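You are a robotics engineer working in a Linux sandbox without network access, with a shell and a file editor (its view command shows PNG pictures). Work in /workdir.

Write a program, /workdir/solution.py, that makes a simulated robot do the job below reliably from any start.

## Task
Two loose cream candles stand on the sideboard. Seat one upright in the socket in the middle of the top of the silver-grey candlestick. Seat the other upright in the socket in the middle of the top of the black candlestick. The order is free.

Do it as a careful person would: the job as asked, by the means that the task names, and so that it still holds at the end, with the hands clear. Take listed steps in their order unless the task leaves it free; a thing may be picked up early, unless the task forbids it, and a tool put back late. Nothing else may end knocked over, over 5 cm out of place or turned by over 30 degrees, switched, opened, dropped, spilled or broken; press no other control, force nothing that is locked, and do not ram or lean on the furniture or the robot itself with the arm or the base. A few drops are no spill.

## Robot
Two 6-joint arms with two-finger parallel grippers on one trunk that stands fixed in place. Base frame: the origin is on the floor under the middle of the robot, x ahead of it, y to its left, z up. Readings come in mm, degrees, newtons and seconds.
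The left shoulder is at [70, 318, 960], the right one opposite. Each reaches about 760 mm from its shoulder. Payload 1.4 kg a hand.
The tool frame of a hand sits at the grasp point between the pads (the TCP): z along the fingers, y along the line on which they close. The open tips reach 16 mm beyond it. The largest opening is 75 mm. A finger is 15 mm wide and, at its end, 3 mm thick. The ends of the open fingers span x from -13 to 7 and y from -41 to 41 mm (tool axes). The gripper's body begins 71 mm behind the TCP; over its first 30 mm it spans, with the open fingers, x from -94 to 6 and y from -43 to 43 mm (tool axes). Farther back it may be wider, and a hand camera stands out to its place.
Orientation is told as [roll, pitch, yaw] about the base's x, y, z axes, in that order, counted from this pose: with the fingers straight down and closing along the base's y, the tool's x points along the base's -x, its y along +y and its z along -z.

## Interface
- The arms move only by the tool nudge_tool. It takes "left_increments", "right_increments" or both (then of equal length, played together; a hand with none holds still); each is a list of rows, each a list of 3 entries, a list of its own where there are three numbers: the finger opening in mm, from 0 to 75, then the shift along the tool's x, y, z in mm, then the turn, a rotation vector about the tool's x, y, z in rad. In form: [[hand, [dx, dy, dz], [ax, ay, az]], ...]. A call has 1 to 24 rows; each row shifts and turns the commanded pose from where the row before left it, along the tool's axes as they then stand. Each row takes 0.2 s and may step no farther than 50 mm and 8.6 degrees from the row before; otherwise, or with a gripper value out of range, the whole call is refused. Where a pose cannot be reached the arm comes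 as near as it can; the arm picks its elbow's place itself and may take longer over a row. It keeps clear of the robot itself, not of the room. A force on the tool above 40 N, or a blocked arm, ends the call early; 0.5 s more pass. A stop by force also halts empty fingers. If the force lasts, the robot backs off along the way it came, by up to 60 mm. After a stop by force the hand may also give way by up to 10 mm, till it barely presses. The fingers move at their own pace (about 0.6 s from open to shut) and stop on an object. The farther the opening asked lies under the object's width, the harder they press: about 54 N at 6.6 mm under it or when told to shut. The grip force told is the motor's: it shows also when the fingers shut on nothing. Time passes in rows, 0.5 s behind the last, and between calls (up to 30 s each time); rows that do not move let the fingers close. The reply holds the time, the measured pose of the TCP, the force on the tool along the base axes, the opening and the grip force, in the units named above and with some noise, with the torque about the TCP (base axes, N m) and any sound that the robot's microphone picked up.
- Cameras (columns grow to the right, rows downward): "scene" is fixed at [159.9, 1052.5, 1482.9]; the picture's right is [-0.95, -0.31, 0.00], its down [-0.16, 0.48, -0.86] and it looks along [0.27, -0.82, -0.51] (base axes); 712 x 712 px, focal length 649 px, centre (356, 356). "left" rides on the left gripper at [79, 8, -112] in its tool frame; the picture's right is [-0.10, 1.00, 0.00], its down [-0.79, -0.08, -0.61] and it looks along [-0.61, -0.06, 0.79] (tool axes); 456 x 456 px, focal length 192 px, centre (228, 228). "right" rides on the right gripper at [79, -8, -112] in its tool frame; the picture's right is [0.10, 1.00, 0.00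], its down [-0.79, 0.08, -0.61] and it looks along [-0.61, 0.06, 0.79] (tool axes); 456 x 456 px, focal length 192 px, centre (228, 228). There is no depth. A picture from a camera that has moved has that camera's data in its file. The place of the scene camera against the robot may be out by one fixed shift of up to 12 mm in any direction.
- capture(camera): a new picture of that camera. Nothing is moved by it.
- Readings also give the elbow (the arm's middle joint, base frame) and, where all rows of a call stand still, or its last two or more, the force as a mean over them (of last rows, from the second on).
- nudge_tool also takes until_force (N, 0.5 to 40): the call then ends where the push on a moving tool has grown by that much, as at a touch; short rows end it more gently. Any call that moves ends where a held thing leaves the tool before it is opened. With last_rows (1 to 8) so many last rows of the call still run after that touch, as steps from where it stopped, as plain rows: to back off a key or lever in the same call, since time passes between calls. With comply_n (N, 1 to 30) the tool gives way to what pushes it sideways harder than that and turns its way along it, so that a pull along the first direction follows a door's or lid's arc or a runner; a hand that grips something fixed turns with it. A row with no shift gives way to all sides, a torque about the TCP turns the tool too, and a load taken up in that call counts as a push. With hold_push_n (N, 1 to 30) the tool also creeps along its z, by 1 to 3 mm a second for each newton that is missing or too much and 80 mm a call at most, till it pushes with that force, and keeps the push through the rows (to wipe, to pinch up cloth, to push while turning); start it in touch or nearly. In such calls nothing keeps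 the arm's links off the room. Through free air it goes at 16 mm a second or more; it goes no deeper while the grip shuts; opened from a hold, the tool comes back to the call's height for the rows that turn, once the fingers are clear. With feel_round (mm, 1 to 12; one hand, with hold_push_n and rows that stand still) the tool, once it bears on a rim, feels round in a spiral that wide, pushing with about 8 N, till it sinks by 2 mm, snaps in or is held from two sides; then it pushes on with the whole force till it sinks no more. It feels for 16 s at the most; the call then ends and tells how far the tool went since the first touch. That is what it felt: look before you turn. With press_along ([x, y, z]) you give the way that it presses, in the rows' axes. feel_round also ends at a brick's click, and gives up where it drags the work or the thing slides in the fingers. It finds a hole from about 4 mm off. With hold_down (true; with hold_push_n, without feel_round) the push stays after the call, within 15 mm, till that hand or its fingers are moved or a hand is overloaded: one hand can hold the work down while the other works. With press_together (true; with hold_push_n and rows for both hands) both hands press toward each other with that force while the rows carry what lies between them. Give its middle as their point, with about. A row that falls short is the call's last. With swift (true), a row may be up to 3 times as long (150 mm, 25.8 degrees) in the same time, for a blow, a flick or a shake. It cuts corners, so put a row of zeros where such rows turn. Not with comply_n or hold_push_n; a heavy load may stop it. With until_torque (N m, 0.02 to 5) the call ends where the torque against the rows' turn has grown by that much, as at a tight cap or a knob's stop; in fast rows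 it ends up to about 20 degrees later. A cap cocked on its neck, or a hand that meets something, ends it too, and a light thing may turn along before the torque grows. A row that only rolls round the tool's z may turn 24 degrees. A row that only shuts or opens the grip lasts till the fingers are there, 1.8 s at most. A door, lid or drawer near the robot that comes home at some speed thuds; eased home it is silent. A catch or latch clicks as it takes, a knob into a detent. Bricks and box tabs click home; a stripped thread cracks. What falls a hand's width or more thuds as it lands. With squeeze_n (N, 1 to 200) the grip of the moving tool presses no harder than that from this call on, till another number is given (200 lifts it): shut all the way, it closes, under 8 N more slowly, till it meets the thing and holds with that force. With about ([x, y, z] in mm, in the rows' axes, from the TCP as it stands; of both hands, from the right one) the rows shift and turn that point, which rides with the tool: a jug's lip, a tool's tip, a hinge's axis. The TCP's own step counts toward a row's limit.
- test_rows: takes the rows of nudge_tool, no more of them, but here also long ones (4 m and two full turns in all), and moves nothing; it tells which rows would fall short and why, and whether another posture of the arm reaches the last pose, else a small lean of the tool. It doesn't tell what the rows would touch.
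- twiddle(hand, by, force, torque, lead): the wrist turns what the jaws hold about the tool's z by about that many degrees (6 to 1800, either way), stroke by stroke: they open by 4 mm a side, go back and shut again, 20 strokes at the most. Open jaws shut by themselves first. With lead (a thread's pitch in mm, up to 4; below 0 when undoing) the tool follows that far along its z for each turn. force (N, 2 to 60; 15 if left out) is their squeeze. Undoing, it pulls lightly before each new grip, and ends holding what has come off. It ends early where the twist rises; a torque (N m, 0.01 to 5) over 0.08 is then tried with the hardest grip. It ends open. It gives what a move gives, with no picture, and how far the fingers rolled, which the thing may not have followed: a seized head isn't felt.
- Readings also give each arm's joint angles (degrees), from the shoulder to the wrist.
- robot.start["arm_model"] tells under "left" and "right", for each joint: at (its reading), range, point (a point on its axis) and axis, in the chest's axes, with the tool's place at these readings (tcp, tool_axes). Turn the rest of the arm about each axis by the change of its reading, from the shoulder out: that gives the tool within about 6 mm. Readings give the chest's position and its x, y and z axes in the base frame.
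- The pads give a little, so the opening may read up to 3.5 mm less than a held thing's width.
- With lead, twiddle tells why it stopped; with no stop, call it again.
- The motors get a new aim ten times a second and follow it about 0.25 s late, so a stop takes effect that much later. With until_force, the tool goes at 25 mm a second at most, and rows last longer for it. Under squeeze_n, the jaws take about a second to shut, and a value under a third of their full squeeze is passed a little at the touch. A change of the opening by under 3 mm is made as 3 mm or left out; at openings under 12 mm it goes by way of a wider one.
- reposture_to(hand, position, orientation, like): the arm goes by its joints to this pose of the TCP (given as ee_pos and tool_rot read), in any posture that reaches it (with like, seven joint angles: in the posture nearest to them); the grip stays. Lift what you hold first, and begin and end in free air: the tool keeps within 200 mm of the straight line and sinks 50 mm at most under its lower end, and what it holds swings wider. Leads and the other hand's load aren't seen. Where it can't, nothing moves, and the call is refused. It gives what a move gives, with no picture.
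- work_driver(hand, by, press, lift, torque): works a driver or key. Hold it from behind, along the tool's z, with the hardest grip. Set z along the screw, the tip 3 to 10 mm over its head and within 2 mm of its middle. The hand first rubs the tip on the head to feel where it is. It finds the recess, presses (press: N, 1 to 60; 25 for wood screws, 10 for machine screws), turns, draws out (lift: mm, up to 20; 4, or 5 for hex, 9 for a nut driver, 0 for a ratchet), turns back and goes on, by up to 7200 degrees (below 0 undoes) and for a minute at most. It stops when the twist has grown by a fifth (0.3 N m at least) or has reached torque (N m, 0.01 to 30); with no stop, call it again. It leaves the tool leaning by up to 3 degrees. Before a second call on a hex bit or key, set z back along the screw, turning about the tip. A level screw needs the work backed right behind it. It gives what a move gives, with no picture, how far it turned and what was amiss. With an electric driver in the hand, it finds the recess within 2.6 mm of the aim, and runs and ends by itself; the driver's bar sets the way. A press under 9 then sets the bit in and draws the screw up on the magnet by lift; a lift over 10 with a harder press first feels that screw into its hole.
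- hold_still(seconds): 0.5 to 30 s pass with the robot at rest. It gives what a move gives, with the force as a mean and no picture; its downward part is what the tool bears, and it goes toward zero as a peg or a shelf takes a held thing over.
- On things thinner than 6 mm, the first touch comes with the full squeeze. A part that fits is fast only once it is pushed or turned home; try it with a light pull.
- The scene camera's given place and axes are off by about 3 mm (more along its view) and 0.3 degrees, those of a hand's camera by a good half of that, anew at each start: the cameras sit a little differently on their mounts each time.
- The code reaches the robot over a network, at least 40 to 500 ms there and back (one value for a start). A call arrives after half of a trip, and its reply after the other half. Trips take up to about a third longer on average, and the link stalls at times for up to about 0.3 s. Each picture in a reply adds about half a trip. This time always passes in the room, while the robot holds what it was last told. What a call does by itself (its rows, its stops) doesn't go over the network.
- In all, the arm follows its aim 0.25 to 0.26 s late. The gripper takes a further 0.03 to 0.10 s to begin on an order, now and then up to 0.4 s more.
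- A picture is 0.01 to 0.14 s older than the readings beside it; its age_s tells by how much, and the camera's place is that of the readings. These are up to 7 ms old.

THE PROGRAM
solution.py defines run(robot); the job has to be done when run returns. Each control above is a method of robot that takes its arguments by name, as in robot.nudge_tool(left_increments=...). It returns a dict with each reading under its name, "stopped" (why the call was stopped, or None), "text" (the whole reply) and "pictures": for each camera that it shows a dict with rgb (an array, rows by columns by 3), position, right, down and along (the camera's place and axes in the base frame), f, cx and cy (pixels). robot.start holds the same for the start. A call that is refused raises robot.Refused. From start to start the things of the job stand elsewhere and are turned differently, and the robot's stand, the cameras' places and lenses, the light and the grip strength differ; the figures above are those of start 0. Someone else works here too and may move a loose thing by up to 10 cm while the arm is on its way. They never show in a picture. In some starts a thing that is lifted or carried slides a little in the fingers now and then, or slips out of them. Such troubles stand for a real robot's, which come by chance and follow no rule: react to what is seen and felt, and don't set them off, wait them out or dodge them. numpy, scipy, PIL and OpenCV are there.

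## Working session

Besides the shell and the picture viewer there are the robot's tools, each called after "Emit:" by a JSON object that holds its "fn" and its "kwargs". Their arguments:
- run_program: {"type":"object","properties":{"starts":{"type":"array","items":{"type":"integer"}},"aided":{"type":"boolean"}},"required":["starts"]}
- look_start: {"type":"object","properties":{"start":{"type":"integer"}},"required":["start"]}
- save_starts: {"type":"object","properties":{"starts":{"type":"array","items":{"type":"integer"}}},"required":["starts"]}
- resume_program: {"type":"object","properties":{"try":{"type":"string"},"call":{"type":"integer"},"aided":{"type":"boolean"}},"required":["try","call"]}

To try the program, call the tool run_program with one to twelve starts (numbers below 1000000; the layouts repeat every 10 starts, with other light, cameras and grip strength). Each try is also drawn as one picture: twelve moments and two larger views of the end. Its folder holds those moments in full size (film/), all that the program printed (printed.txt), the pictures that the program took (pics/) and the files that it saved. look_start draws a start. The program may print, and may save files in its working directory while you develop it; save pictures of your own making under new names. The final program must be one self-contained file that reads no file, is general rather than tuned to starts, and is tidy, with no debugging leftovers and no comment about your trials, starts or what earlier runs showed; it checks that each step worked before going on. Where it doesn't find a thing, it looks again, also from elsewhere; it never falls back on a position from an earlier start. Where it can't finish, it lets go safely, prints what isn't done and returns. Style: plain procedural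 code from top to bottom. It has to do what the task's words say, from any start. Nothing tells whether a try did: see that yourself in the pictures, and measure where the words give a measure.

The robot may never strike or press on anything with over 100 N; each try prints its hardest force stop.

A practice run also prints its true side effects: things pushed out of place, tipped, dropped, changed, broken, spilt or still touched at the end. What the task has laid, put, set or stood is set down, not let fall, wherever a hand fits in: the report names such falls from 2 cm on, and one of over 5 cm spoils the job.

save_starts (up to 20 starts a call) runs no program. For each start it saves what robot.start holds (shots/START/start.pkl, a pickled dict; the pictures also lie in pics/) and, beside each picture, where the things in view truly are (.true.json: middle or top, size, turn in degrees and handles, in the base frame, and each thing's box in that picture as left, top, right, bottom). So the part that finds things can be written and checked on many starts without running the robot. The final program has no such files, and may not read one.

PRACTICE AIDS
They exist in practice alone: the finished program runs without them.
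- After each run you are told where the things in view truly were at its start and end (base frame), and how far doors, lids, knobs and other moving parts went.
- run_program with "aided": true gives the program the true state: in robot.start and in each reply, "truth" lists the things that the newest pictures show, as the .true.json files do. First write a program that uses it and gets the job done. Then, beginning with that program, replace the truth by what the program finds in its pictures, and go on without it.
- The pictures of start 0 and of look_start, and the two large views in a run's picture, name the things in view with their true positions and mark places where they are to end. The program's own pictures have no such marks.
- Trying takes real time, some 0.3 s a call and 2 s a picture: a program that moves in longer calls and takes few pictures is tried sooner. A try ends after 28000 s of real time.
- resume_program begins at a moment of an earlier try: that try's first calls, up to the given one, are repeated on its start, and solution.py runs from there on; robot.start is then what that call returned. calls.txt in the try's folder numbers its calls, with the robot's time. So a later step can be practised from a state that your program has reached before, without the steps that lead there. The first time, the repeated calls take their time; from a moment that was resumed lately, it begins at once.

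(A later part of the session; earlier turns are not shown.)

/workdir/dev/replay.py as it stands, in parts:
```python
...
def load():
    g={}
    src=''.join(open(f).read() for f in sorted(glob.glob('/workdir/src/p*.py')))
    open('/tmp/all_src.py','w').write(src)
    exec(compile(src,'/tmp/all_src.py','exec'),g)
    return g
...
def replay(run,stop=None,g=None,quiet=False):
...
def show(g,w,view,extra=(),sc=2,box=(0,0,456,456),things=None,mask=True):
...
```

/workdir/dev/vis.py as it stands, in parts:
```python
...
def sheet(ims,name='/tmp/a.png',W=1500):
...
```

View /tmp/a.png

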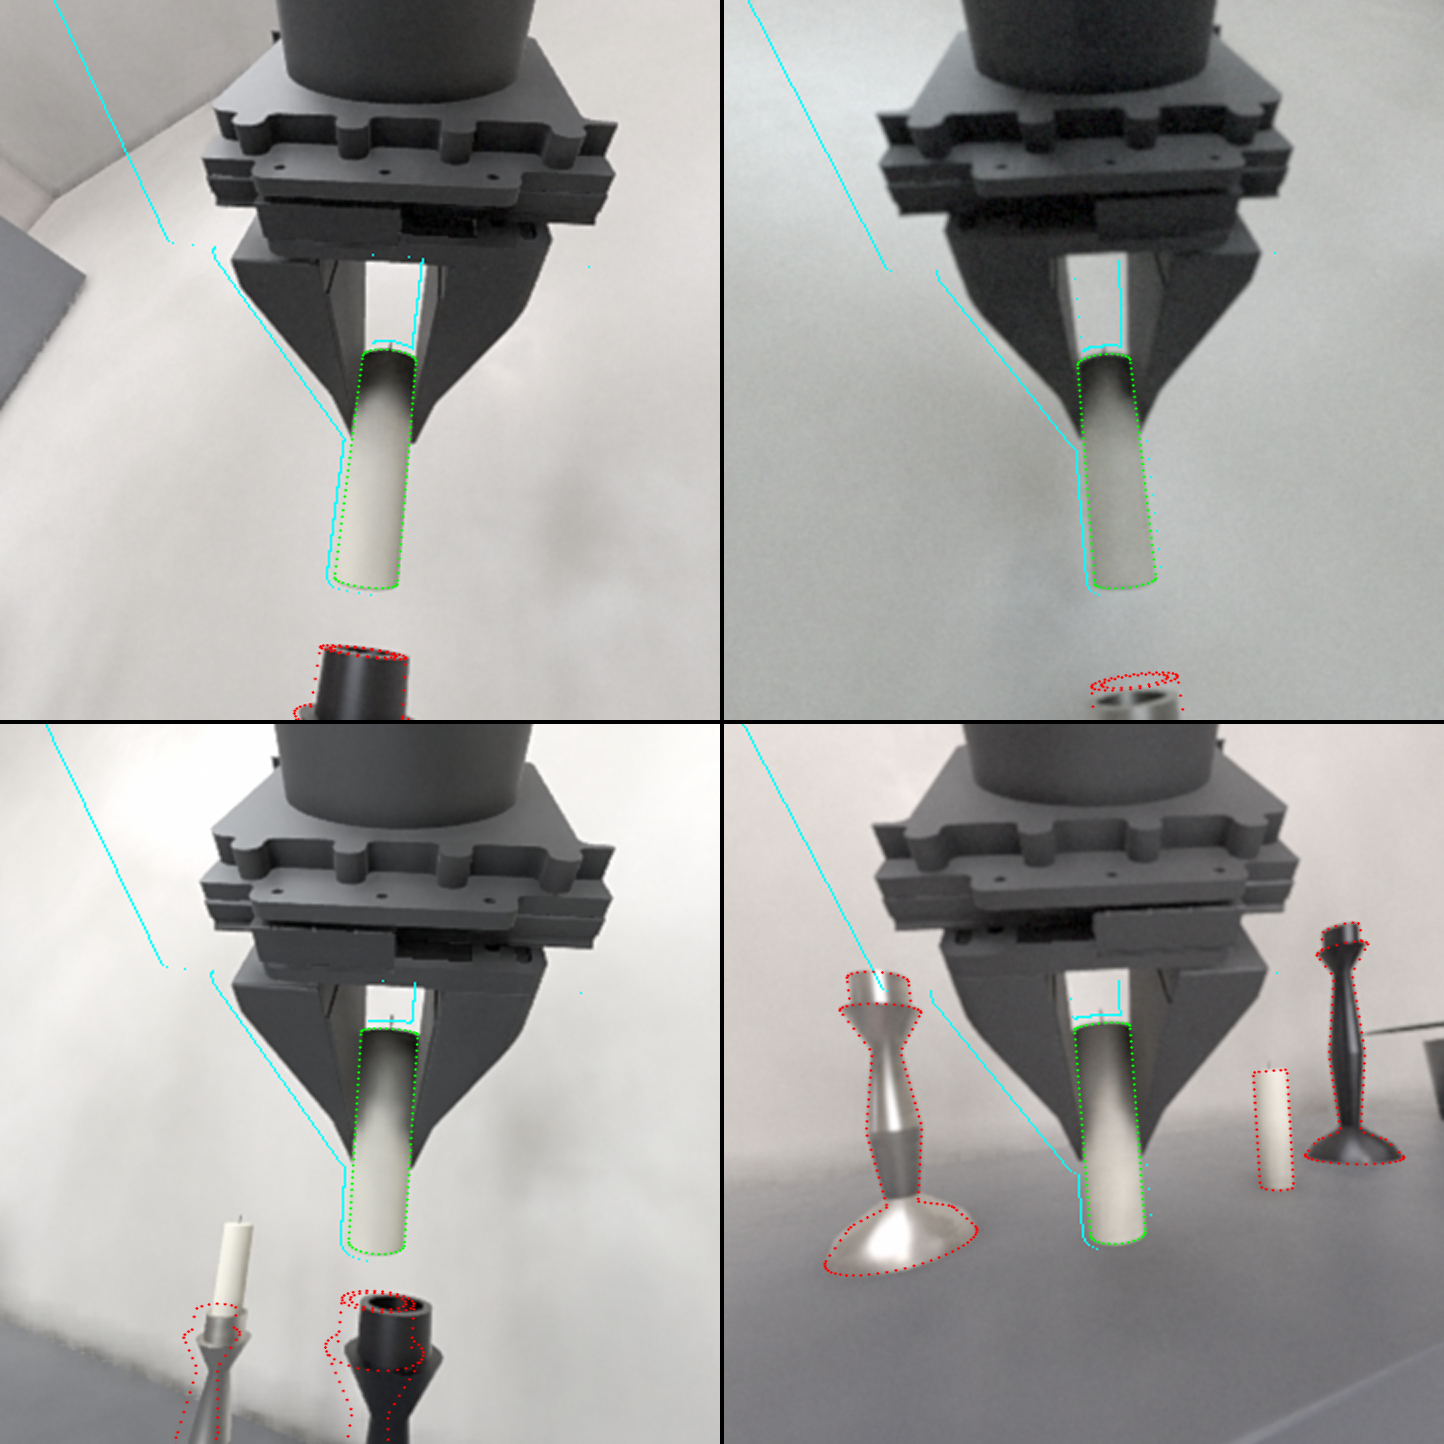

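```bash
cd /workdir && cat > /tmp/t6.py <<'E'
import sys; sys.path.insert(0,'/workdir/dev')
from replay import *
ims=[]
for run in ['013_start60','013_start61','013_start67','013_start69']:
    log=pickle.load(open(glob.glob('/workdir/runs/%s*/log.pkl'%run)[0],'rb'))
    caps=[r['pictures'][k['camera']]['rgb'] for n,k,r in log if n=='capture'][4:8]
    for c in caps[:3]: ims.append(np.asarray(c)[::-1,::-1][100:])
vis.sheet(ims)
E
python3 /tmp/t6.py
```

```text
(no output)
```

View /tmp/a.png

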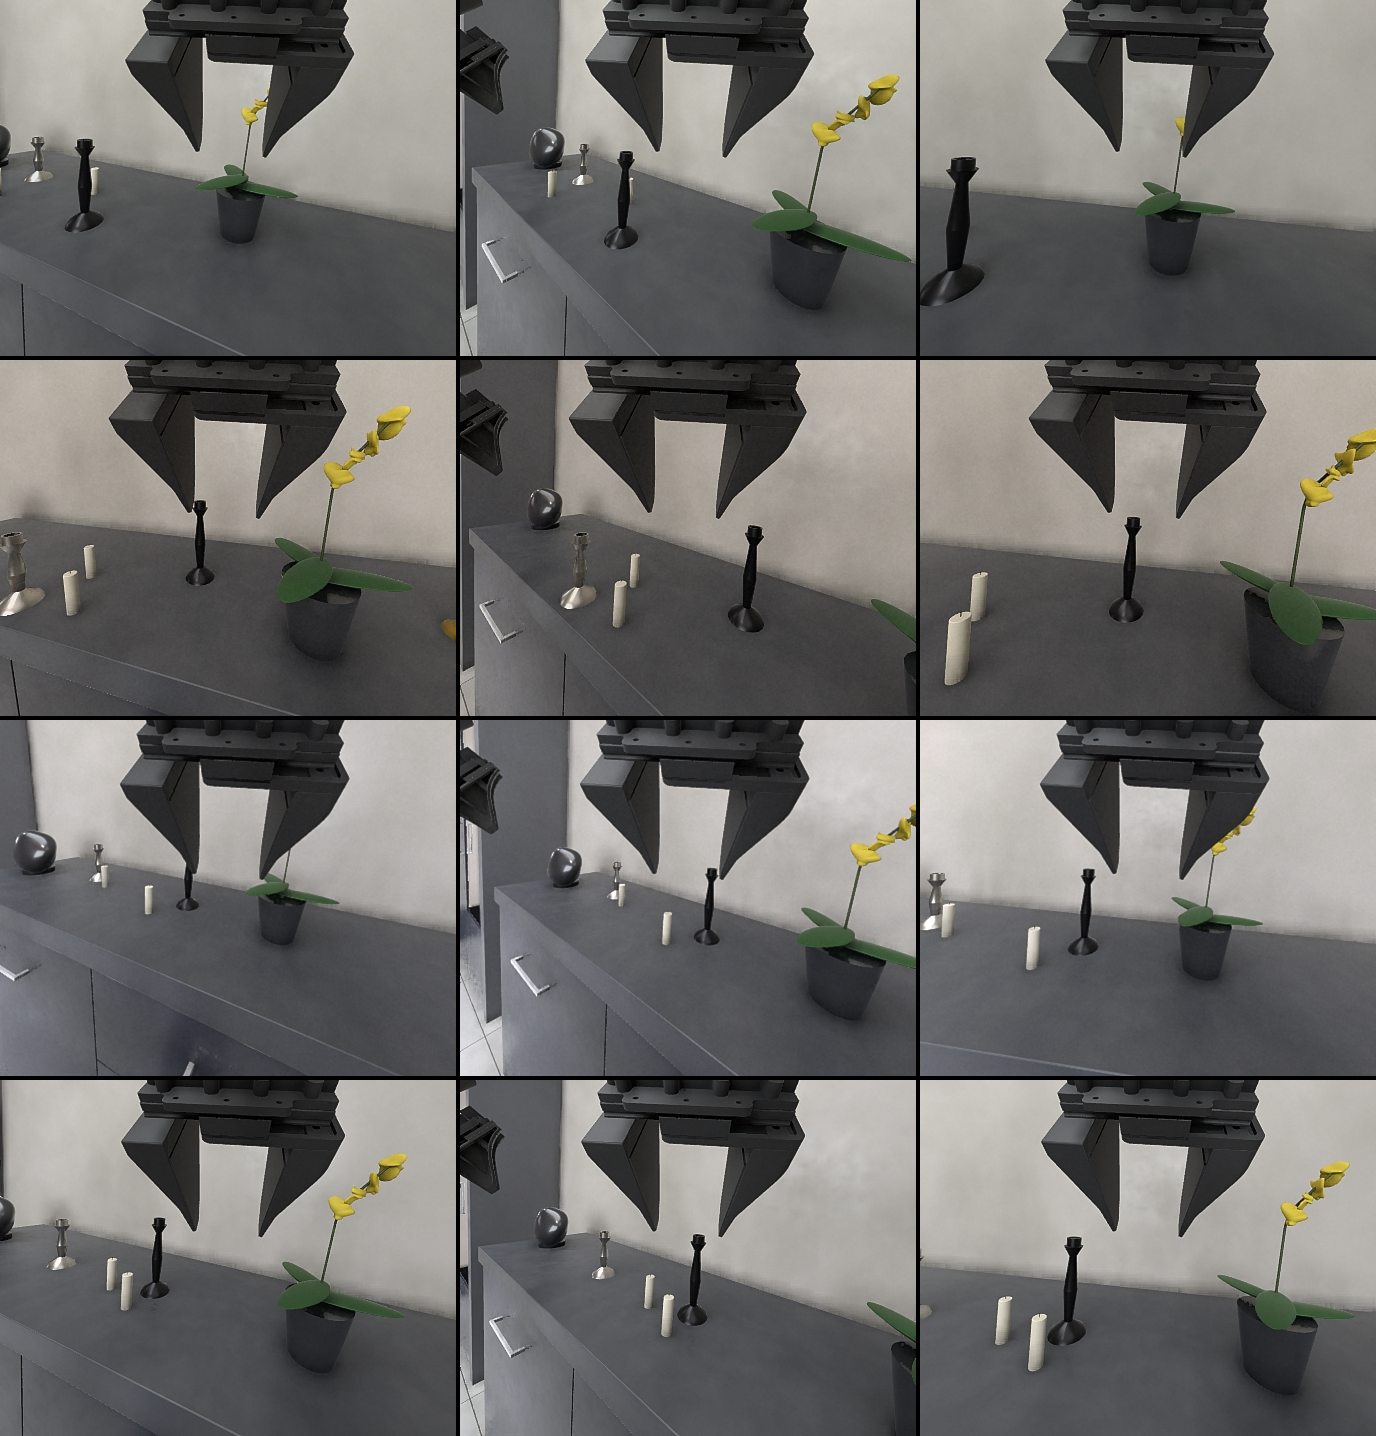

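```bash
cd /workdir && for d in runs/013_*; do echo $d; grep -E "things" $d/trace.txt | head -1 | sed -e 's/array//g' -e 's/[][()]//g' | cut -c1-160; grep -E "^[0-9]+ (look|lifted)" $d/trace.txt | sed -e 's/.*loose fit//' -e 's/.*lifted.*\] \(\[[^]]*\] \[[^]]*\] [0-9.]*\)$/L \1/' | tr -s ' ' | tr '\n' '|' | cut -c1-420; echo; done
```

```text
runs/013_start60
22 things 'black', 8, 449.,  81., 'candle', 4, 436., 389., 'candle', 6, 555., 191., 'silver', 5, 556., 444.
L [ 0. -0. -0.1] [-0.1 0. 0. ] 1.0| [ 1. -0.2 0.3] [-1.1 0.1 -0.3] 0.92| [-0.8 -0.2 -0.4] [0.9 0.1 0.2] 0.92| [-0.6 -0.2 -0.3] [0.7 0.1 0.2] 0.94|L [-0.2 -0.1 -0.2] [-0. 0. 0.2] 1.0| [ 0.7 -0.1 -0. ] [-0.9 0. -0.3] 1.0| [ 0.6 -0.1 -0. ] [-0.9 0.1 -0.3] 1.0| [ 0.8 -0.1 0. ] [-1.2 0. -0.3] 1.0|

runs/013_start61
21 things 'black', 8,  559., -162., 'candle', 8, 397.,  20., 'candle', 7, 492.,  89., 'silver', 7, 390., 144.
L [ 0. 0. -0.2] [-0.1 0. 0.3] 0.96| [-1. 0.1 -0.3] [ 1.1 -0.3 0.3] 0.97| [-0.9 0.1 -0.3] [ 0.9 -0.3 0.2] 0.97| [-0.8 0.1 -0.3] [ 0.8 -0.3 0.2] 1.0|L [ 0. -0. -0.2] [-0. 0. 0.2] 0.96| [ 0.2 -0. -0.1] [-0.1 0.1 -0. ] 0.95| [ 0.2 -0. -0. ] [-0.1 0.1 -0. ] 0.95| [ 0.2 -0. -0. ] [-0.1 0.1 -0. ] 0.95|

runs/013_start62
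21 things 'black', 8, 468.,  77., 'candle', 8, 473., 175., 'candle', 6, 459., 335., 'silver', 7, 567., 183.
L [-0. -0. -0.1] [-0. 0. 0.1] 0.96| [-2.7 0. -0.4] [3.2 0.2 0.7] 0.88| [-2.5 0.1 -0.4] [3.1 0.2 0.7] 0.86| [-4.6 -0.1 -1.1] [5.6 0.2 1.2] 0.77|L [-0. -0. 0.2] [-0. -0. -0.2] 1.0| [ 0.5 -0.1 -0.1] [-0.7 -0.2 -0.2] 1.0| [ 0.6 -0.1 -0. ] [-0.9 -0.2 -0.3] 1.0| [ 0.8 -0.1 -0. ] [-1.1 -0.2 -0.3] 1.0|

runs/013_start63
21 things 'black', 8, 487., -53., 'candle', 7, 426., 206., 'candle', 8, 388., -39., 'silver', 7, 501., 288.
L [-0.1 -1.2 -0.3] [-0.1 0. 0.3] 1.0| [-0.4 0.1 -0.3] [ 0.4 -0.2 0.1] 1.0| [-0.4 0. -0.3] [ 0.4 -0.2 0.1] 1.0| [-0.4 0. -0.2] [ 0.3 -0.2 0.1] 1.0|L [ 0.1 -0. -0.2] [-0. 0. 0.4] 0.94| [-2.7 0.7 -0.6] [ 3.3 -1.1 0.7] 0.9| [-2.5 0.7 -0.5] [ 3.3 -1.2 0.8] 0.91| [-4.2 0.7 -1. ] [ 5.2 -1.2 1.1] 0.78|

runs/013_start64
21 things 'black', 8, 439., -91., 'candle', 8, 449., 120., 'candle', 8, 454.,  65., 'silver', 7, 477., 205.
L [ 0. -0. 0.1] [ 0. 0. -0.1] 1.0| [ 0.6 -0.1 0.2] [-0.8 0. -0.2] 0.94| [-0.7 -0.2 -0.3] [0.6 0.1 0.1] 0.97| [-0.9 -0.2 -0.3] [ 1. -0. 0.2] 0.99|L [ 0.3 -0.1 0.4] [-0.1 0. -0.6] 0.86| [-0.8 -0. -0.4] [ 0.8 -0. 0.2] 1.0| [-0.5 -0.1 -0.4] [0.3 0.2 0.1] 1.0| [-0.4 -0.1 -0.4] [0.3 0.2 0.1] 1.0|

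runs/013_start65
22 things 'black', 8,  531., -130., 'candle', 7, 411., 106., 'silver', 8, 614.,  25., 'candle', 6,  350., -165.
L [-0. 0. -0.2] [ 0. -0. 0.3] 0.95| [ 1.3 -0.1 -0. ] [-2. -0.1 -0.6] 1.0| [ 0.9 -0.1 -0.1] [-1.4 -0. -0.4] 1.0| [ 1.3 -0.1 0. ] [-1.9 -0.1 -0.5] 1.0| [1.5 0.1 0.2] [-2.5 -0.2 -1. ] 1.0| [1.5 0.1 0.2] [-2.4 -0.3 -0.9] 1.0|L [ 0. -0. -0.1] [-0. 0. 0.1] 0.9| [-1.5 0.2 -0.6] [ 1.9 -0.1 0.4] 0.97| [-1.4 0.3 -0.5] [ 1.7 -0.2 0.4] 1.0| [-0.9 0.3 -0.4] [ 0.9 -0.1 0.2] 1.0| [-0.8 0.3 -0.4] [ 0.8 -0.1 0.2] 1.0|

runs/013_start66
21 things 'black', 8, 515., -67., 'candle', 7, 420., 186., 'candle', 8, 482.,  48., 'silver', 7, 513., 267.
L [-0.1 -0.1 -0.3] [-0.1 0. 0.4] 1.0| [ 0.2 0.1 -0.1] [-0.4 -0. -0.1] 1.0| [ 0.2 0.1 -0.1] [-0.4 -0.2 -0.1] 0.99| [ 0.4 0.2 -0. ] [-0.6 -0.2 -0.2] 0.99|L [ 0. -0. -0.1] [-0. 0. 0.2] 0.99| [-0.4 -0.2 -0.2] [0.3 0.3 0.1] 0.92| [-0.9 -0.2 -0.3] [0.9 0.1 0.2] 0.95| [-0.8 -0.3 -0.3] [0.8 0.1 0.2] 0.97|

runs/013_start67
21 things 'black', 8, 625., -45., 'candle', 8, 612., 287., 'silver', 7, 659., 378., 'candle', 6, 539.,  23.
L [ 0. -0.1 -0.1] [-0.1 0. 0. ] 0.9| [-0.7 0.1 -0.4] [ 0.7 -0.2 0.2] 1.0| [-0.7 0.2 -0.4] [ 0.7 -0.2 0.2] 1.0| [-0.1 0.2 -0.3] [-0.2 -0.3 -0. ] 1.0|L [-0. 0.1 -0.5] [ 0. -0.1 0.5] 0.99| [ 1.1 -0.2 0.4] [-1.1 0.2 -0.3] 0.96| [-0.2 -0.4 -0.6] [-0.3 0.3 -0.1] 0.97| [-0.5 -0.5 -0.6] [0.2 0.4 0. ] 0.96| [-0.4 -0.5 -0.6] [-0. 0.4 -0. ] 0.97|

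runs/013_start68
21 things 'black', 8,  531., -102., 'candle', 7, 355.,  46., 'candle', 7,  449., -220., 'silver', 8, 704., 207.
L [0.1 0. 0.1] [ 0. 0. -0.1] 0.92| [ 0.4 0.2 -0.2] [-0.7 -0.4 -0.2] 1.0| [ 2.2 0.1 -2.5] [-1.3 -0.2 -0.4] 0.81| [ 1.8 0.2 -2.8] [-1. -0.3 -0.3] 0.79| [ 1.3 0.2 -0.9] [-1. -0.3 -0.3] 0.8| [ 1.7 0.1 -0.2] [-1.6 -0.2 -0.4] 0.76|

runs/013_start69
21 things 'black', 8, 547., -46., 'candle', 8, 508.,  54., 'candle', 8, 467., -36., 'silver', 7, 540., 285.
L [-0. -0.1 -0.2] [0. 0. 0.1] 0.96| [-0.4 -0. -1.6] [0.8 0. 0.2] 1.0| [-0.2 -0. -1.5] [0.5 0. 0.1] 1.0| [ 0.2 -0. -1.4] [0.1 0.1 0. ] 1.0|L [ 0. -0. -0.2] [ 0. -0. 0.3] 1.0| [-0.5 -0. -0. ] [ 0.7 -0. 0.2] 0.97| [-0.8 -0.1 -0.4] [0.6 0. 0.1] 0.97| [-0.9 -0.1 -0.4] [0.7 0. 0.2] 1.0|
```

```bash
cd /workdir && cat runs/013_start65/trace.txt | cut -c1-170 | sed -n 1,50p; ls runs/013_start65; cat runs/013_start65/calls.txt | head -5 | cut -c1-300
```

```text
22 things [('black', 8, array([ 531., -130.])), ('candle', 7, array([411., 106.])), ('silver', 8, array([614.,  25.])), ('candle', 6, array([ 350., -165.]))]
22 JOB left silver [411.4 105.6 878.5] [36.4 -0.  21. ] -28.92 -26.38 3.1
27 grasp err [-1.4 -1.8  1.2] [-0.1  0.  -0.5]
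29 grasp err [-0.4 -1.1  0.3] [0. 0. 0.]
31 closed [0.3 0.1 0.2] [ 0.6 -0.1  0.2] 0.96
33 lifted [36.  -0.5 21.1] [-0.9  0.  -0.5] [-0.   0.  -0.2] [ 0.  -0.   0.3] 0.95
35 look True [-6.4 -3.3 27.9] [14.9 -0.1] loose fit [ 1.3 -0.1 -0. ] [-2.  -0.1 -0.6] 1.0
36     [ 8 22 15] [-0.5 -0.4 -2.3 -0.5] [-0.4 -0.7 -0.6  0.2  0.5  0.2]
37     [ 8 16 15] [-0.6 -0.1 -1.  -0.2] [-0.4 -0.7 -0.7  0.2  0.4  0.2]
38 look True [ 7.5 -1.2 14.2] [14.7  0.2] loose fit [ 0.9 -0.1 -0.1] [-1.4 -0.  -0.4] 1.0
39     [ 7 10 15] [-0.4  0.9 -3.9 -0.4] [-0.5 -0.7 -0.6  0.2  0.3  0.2]
40 look True [ 6.4 -0.4  6.1] [14.6  0. ] loose fit [ 1.3 -0.1  0. ] [-1.9 -0.1 -0.5] 1.0
41     [ 6  6 15] [ 0.1  1.  -2.9 -0.4] [-0.6 -0.7 -0.7  0.2  0.4  0.2]
42     [ 5  3 15] [ 1.1 -2.8 -1.8  0.2] [-0.7 -0.7 -0.5  0.2  0.3  0.2]
43     [ 4.   0.5 15. ] [0.7 0.4 0.2 0.2] [-0.7 -0.7 -0.5  0.2  0.3  0.2]
44     [ 2.  -0.5 15. ] [ 1.4 -2.5  0.9  0.3] [-0.7 -0.7 -0.5  0.2  0.3  0.2]
45     [ 0.  -1.5 15. ] [1.2 0.4 0.7 0.1] [-0.7 -0.7 -0.5  0.2  0.3  0.2]
46     [-2.  -2.5 14. ] [ 1.8 -1.3  2.1  0.5] [-0.7 -0.7 -0.5  0.2  0.3  0.2]
47     [-2 -3 12] [0.6 0.5 5.5 0.7] [-0.7 -0.7 -0.5  0.2  0.3  0.2]
48     [-1.5 -3.5 10. ] [ 0.  -1.6  5.9  0.8] [-0.7 -0.7 -0.5  0.2  0.3  0.2]
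49     [-1.  -4.7  7.5] [1.  0.8 5.6 0.9] [-0.7 -0.7 -0.5  0.2  0.3  0.2]
50     [-0.5 -6.5  5. ] [ 1.4 -1.8  7.2  1. ] [-0.7 -0.7 -0.5  0.2  0.3  0.2]
50 RESULT silver [ 0.9 -1.8  0.7]
53     [ 8 22 20] [-0.4  1.1 -3.1 -0.6] [-0.8 -0.6 -0.7  0.3  0.3  0.1]
54     [ 8 16 20] [-0.  -1.2  0.2 -0.1] [-0.8 -0.6 -0.8  0.3  0.4  0.1]
55 look True [ 8.5  0.1 16.7] [20.1  0.1] loose fit [1.5 0.1 0.2] [-2.5 -0.2 -1. ] 1.0
56     [ 7 10 20] [-0.2  0.6  0.7 -0.2] [-0.8 -0.6 -1.   0.3  0.5  0.1]
57 look True [ 6.8  0.3 10.4] [19.8 -0.1] loose fit [1.5 0.1 0.2] [-2.4 -0.3 -0.9] 1.0
58     [ 6  6 20] [-0.2 -1.4  0.1 -0.3] [-0.8 -0.6 -1.2  0.3  0.6  0.1]
59     [ 5  3 20] [ 0.6  1.9 -0.1  0.3] [-0.8 -0.6 -1.   0.3  0.6  0.1]
60     [ 3.   1.5 20. ] [ 0.8 -1.  -1.   0.1] [-0.8 -0.6 -1.   0.3  0.6  0.1]
61     [ 1.   0.5 20. ] [ 0.3  1.1 -0.3  0.2] [-0.8 -0.6 -1.   0.3  0.6  0.1]
62     [-1.  -0.5 18. ] [ 1.8 -0.9  4.5  0.8] [-0.8 -0.6 -1.   0.3  0.6  0.1]
63     [-2.  -1.5 15. ] [0.8 0.9 4.7 0.7] [-0.8 -0.6 -1.   0.3  0.6  0.1]
64     [-2.  -2.5 12.5] [ 0.7 -1.5  5.3  0.8] [-0.8 -0.6 -1.   0.3  0.6  0.1]
65     [-1.5 -3.5 10. ] [2.2 0.9 5.3 1.1] [-0.8 -0.6 -1.   0.3  0.6  0.1]
66     [-1.  -4.7  7.5] [ 2.  -1.1  4.4  0.7] [-0.8 -0.6 -1.   0.3  0.6  0.1]
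67     [-0.5 -6.5  5. ] [1.6 0.4 4.5 1. ] [-0.8 -0.6 -1.   0.3  0.6  0.1]
68     [ 0.  -9.   2.5] [ 1.1 -1.8  2.5  0.5] [-0.8 -0.6 -1.   0.3  0.6  0.1]
69     [  0 -12   0] [1.2 0.9 4.1 0.7] [-0.8 -0.6 -1.   0.3  0.6  0.1]
70     [  0.  -15.5   0. ] [ 1.4 -1.3  0.4  0.5] [-0.8 -0.6 -1.   0.3  0.6  0.1]
70 RESULT silver [  1.4  -1.3 -15.1]
75 JOB right black [ 349.  -164.6  879.2] [32.2 -0.  27. ] 25.16 20.0 0.93
80 grasp err [-0.6  2.7 -0.1] [-0.   0.2 -0. ]
82 grasp err [-0.3  0.7  0.3] [-0.  -0.2 -0.2]
84 closed [0.7 0.4 0.1] [0.5 0.  0. ] 1.0
86 lifted [32.1 -0.2 27.1] [-0.8  0.  -0.6] [ 0.  -0.  -0.1] [-0.   0.   0.1] 0.9
88 look None [-9.6  1.6 21.7] [14.   0.1] loose fit [-1.5  0.2 -0.6] [ 1.9 -0.1  0.4] 0.97
88 SETBACK the candlestick is not where it was
99 things [('black', 18, array([ 530., -130.])), ('silver', 23, array([612.,  25.]))]
calls.txt
film
film.png
log.pkl
pics
printed.txt
solution.py
trace.txt
1 3.6 s nudge_tool
2 9.1 s nudge_tool
3 10.7 s nudge_tool
4 11.7 s nudge_tool
5 11.8 s capture
```

```bash
cd /workdir && grep -E "closed|lifted|look" runs/013_start69/trace.txt | cut -c1-20; grep -E "closed|lifted|look" runs/013_start63/trace.txt | cut -c1-20; cat > /tmp/t5.py <<'E'
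import sys; sys.path.insert(0,'/workdir/dev')
from replay import *
ims=[]
for run in ['013_start69','013_start63']:
    tr=[l.split() for l in open('/workdir/runs/%s/trace.txt'%run)]
    st=[int(l[0]) for l in tr if l[1] in('closed','lifted','look')]
    for stop in (st[:3] if run[-1]=='9' else st[:2]+[st[-1]]):
        g,w,log=replay(run,stop,quiet=True)
        v=w.view[w.held.hand]
        ims.append(show(g,w,v,extra=[('candle',w.held.foot,w.held.axis)],sc=4,box=(170,90,290,260),mask=False))
vis.sheet(ims)
E
python3 /tmp/t5.py
```

```text
30 closed [ 0.3  0.2
32 lifted [32.2  0.8
34 look True [-7.7  
37 look True [ 7.6  
39 look True [6.5 0.
64 closed [-0.9  0.2
66 lifted [37.8 -1. 
68 look True [-7.6  
71 look True [ 8.4 -
73 look True [7.  0.
28 closed [-0.1 -0.2
30 lifted [34.4 -0.5
32 look True [-9.2 -
35 look True [ 8.4  
37 look True [7.4 0.
62 closed [1.1 0.2 0
64 lifted [30.2  1.5
66 look True [-10.5 
69 look True [ 8.3  
71 look True [ 7.4 -
```

View /tmp/a.png

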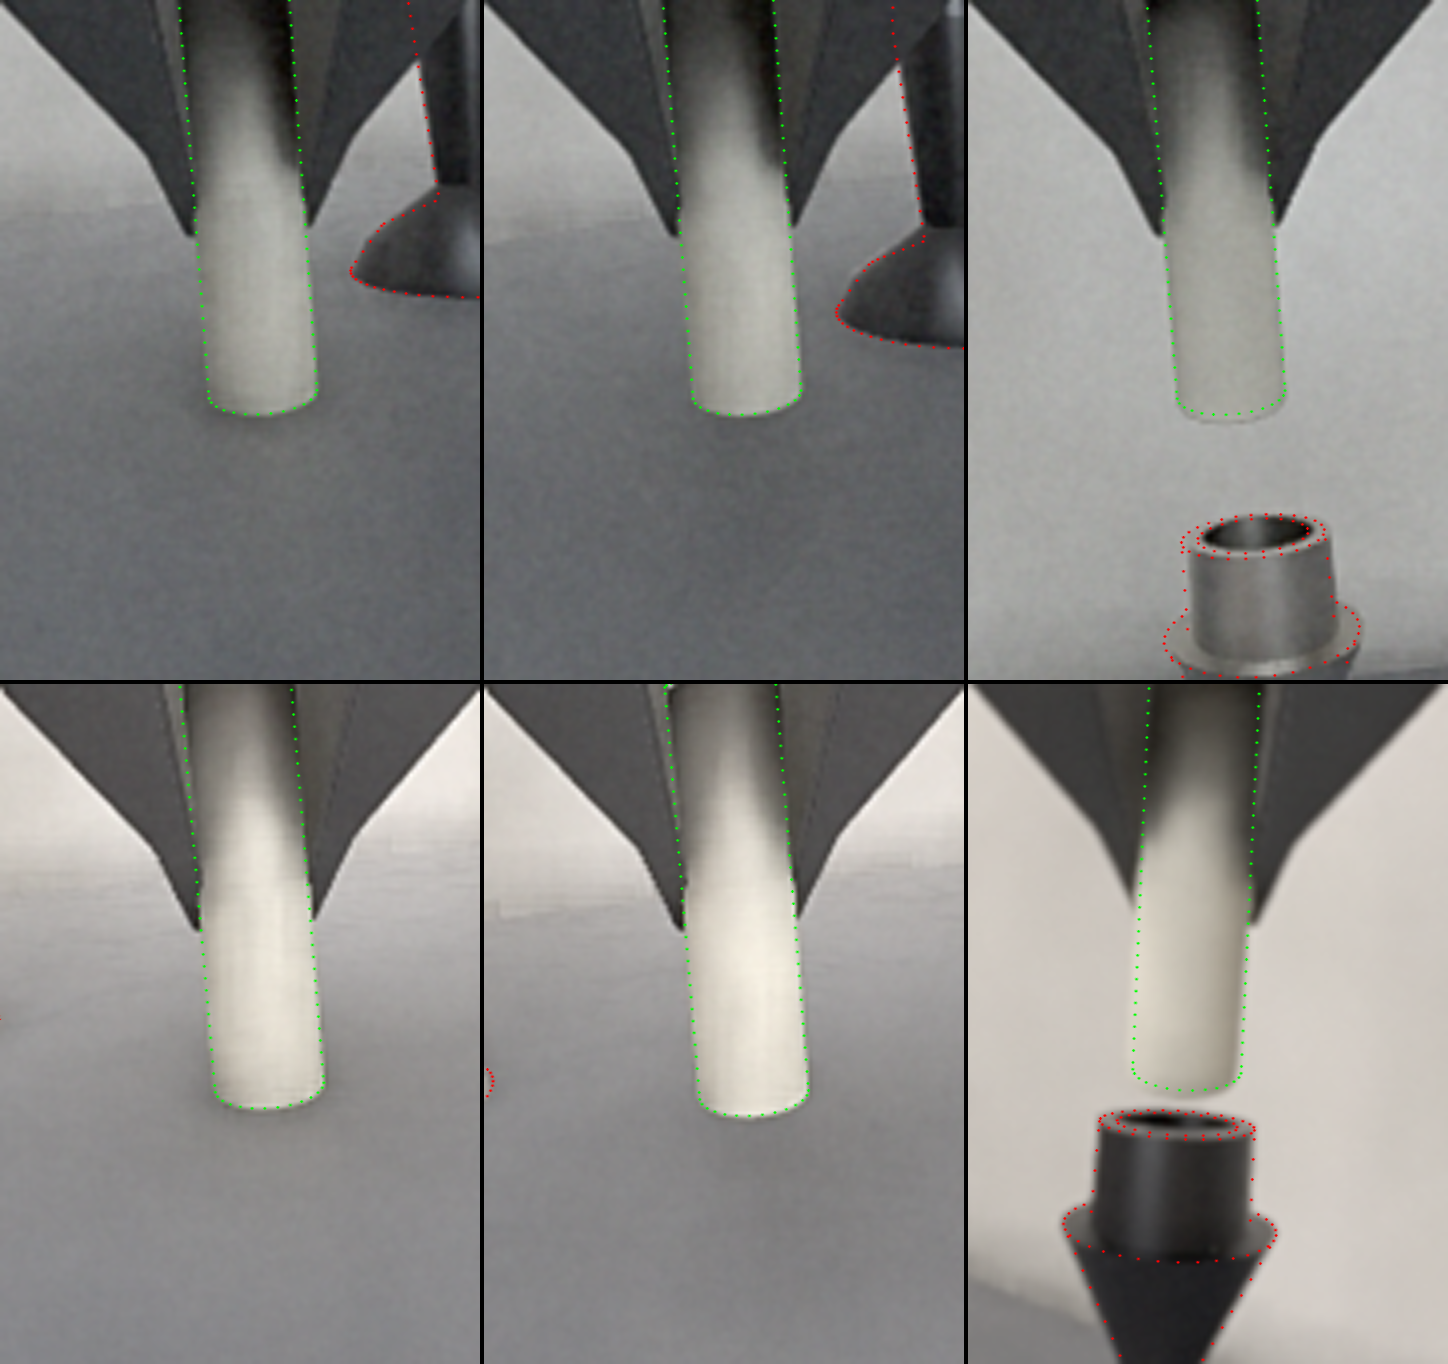

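```bash
cd /workdir && grep -l "did not get" runs/*/printed.txt runs/*/trace.txt; cat > /tmp/t7.py <<'E'
import sys; sys.path.insert(0,'/workdir/dev')
from replay import *
g=load()
for f in sorted(glob.glob('/workdir/runs/0*/log.pkl')):
    if int(f.split('/')[-2][:3])<8: continue
    log=pickle.load(open(f,'rb'))
    st=log[0][2]
    aim={h:(np.array(st[h+'_ee_pos'],float),g['orientation'](st[h+'_tool_rot'])) for h in('left','right')}
    worst=[]
    for i,(n,k,r) in enumerate(log):
        if n!='nudge_tool': continue
        for h in aim:
            if h+'_increments' in k:
                p,R=aim[h]
                for o,d,t in k[h+'_increments']: p=p+R@np.array(d); R=R@g['turn'](np.array(t))
                aim[h]=p,R
                e=np.array(r[h+'_ee_pos'])-p
                if np.linalg.norm(e)>17 or r['stopped']: worst.append((i,h,len(k[h+'_increments']),e.round(),p.round(),r['stopped']))
    if worst: print(f.split('/')[-2],len(worst),worst[:3]); 
    if 'start41' in f and '008' in f:
        i=worst[0][0]; print(log[i][2]['text'][-900:])
E
python3 /tmp/t7.py | cut -c1-420
```

```text
runs/008_start41/printed.txt
runs/008_start47/printed.txt
runs/008_start48/printed.txt
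runs/008_start47/trace.txt
runs/008_start48/trace.txt
008_start41 26 [(154, 'right', 2, array([  1.,  -1., -20.]), array([ 576., -160., 1170.]), None), (234, 'right', 2, array([ -4.,  -2., -18.]), array([ 574., -161., 1198.]), None), (235, 'right', 2, array([ -4.,  -1., -19.]), array([ 574., -161., 1187.]), None)]
clock: 181.0
left_ee_pos: [295.2, 286.1, 1146.9]
left_tool_rot: [-3.5, -50.3, -10.8]
left_contact_force: [0.6, 0.8, 0.3]
left_moment: [-0.03, -0.01, -0.03]
left_width: 48.0
left_grasp_force: 0.1
left_joint angles: [-6.1, -31.5, 0.0, 98.6, 64.5, 73.6, -11.1]
left_elbow: [-57.2, 288.1, 1185.1]
right_ee_pos: [577.4, -160.7, 1150.4]
right_tool_rot: [-3.9, -52.0, 22.5]
right_contact_force: [4.8, 0.8, 0.5]
right_moment: [-0.05, 0.07, 0.05]
right_width: 17.6
right_grasp_force: 42.7
right_joint angles: [14.8, 37.7, 0.0, 25.5, 64.7, 87.8, -4.8]
right_elbow: [234.9, -254.1, 1169.0]
right joints allow a turn about the tool's z of: [120.0, -110.0]
chest position: [0.2, 0.1, 959.9]
chest axes: [[1.0, 0.0, 0.0], [0.0, 1.0, 0.0], [0.0, 0.0, 1.0]]
008_start45 1 [(95, 'left', 2, array([ -3.,   0., -20.]), array([ 622.,   27., 1122.]), None)]
008_start47 140 [(221, 'left', 2, array([ -9.,   0., -22.]), array([ 668.,  384., 1164.]), None), (222, 'left', 2, array([ -7.,   0., -20.]), array([ 668.,  384., 1149.]), None), (223, 'left', 2, array([ -7.,   1., -25.]), array([ 667.,  384., 1136.]), None)]
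008_start48 31 [(91, 'left', 2, array([ -3.,   1., -26.]), array([ 707.,  200., 1138.]), None), (92, 'left', 3, array([ -6.,   2., -16.]), array([ 678.,  205., 1168.]), None), (93, 'left', 17, array([ -5.,   0., -28.]), array([ 298.,  285., 1177.]), None)]
008_start49 2 [(229, 'right', 9, array([ -7.,  -4., -15.]), array([ 299., -161., 1143.]), None), (235, 'right', 7, array([ -7.,  -2., -18.]), array([ 293., -282., 1144.]), None)]
```

```bash
cd /workdir && cat > /tmp/t8.py <<'E'
import sys; sys.path.insert(0,'/workdir/dev')
from replay import *
import cv2
g=load()
ims=[]
for f in sorted(glob.glob('/workdir/runs/013*/log.pkl'))[:7]:
    log=pickle.load(open(f,'rb'))
    st=log[0][2]
    arm={h:g['read_arm_model'](st,h) for h in('left','right')}
    aim={h:(np.array(st[h+'_ee_pos'],float),g['orientation'](st[h+'_tool_rot'])) for h in('left','right')}
    prev=st; D=[]
    for i,(n,k,r) in enumerate(log):
        if n!='nudge_tool': continue
        for h in aim:
            if h+'_increments' in k:
                p,R=aim[h]
                for o,d,t in k[h+'_increments']: p=p+R@np.array(d); R=R@g['turn'](np.array(t))
                aim[h]=p,R
                if len(k[h+'_increments'])<=3:
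                    rd=lambda r:(np.array(r[h+'_ee_pos'],float),g['orientation'](r[h+'_tool_rot']))
                    P=[aim[h],rd(prev),rd(r)]
                    q=np.degrees(g['inverse'](arm[h],np.array([x[0] for x in P]),np.array([x[1] for x in P]))[0])
                    D.append((q[0]-q[1],q[2]-q[1],h=='left'))
        prev=r
    row=[]
    for j in (0,1,2,3):
        im=np.full((200,340,3),255,np.uint8); s=200 if j==0 else 60
        cv2.line(im,(170,0),(170,200),(200,200,200)); cv2.line(im,(0,100),(340,100),(200,200,200)); cv2.line(im,(70,200),(270,0),(200,200,200))
        for x,y,l in D: cv2.circle(im,(int(170+s*x[j]),int(100-s*y[j])),2,(255,0,0) if l else (0,0,255),-1)
        ims.append(im)
vis.sheet(ims)
E
python3 /tmp/t8.py
```

```text
(no output)
```

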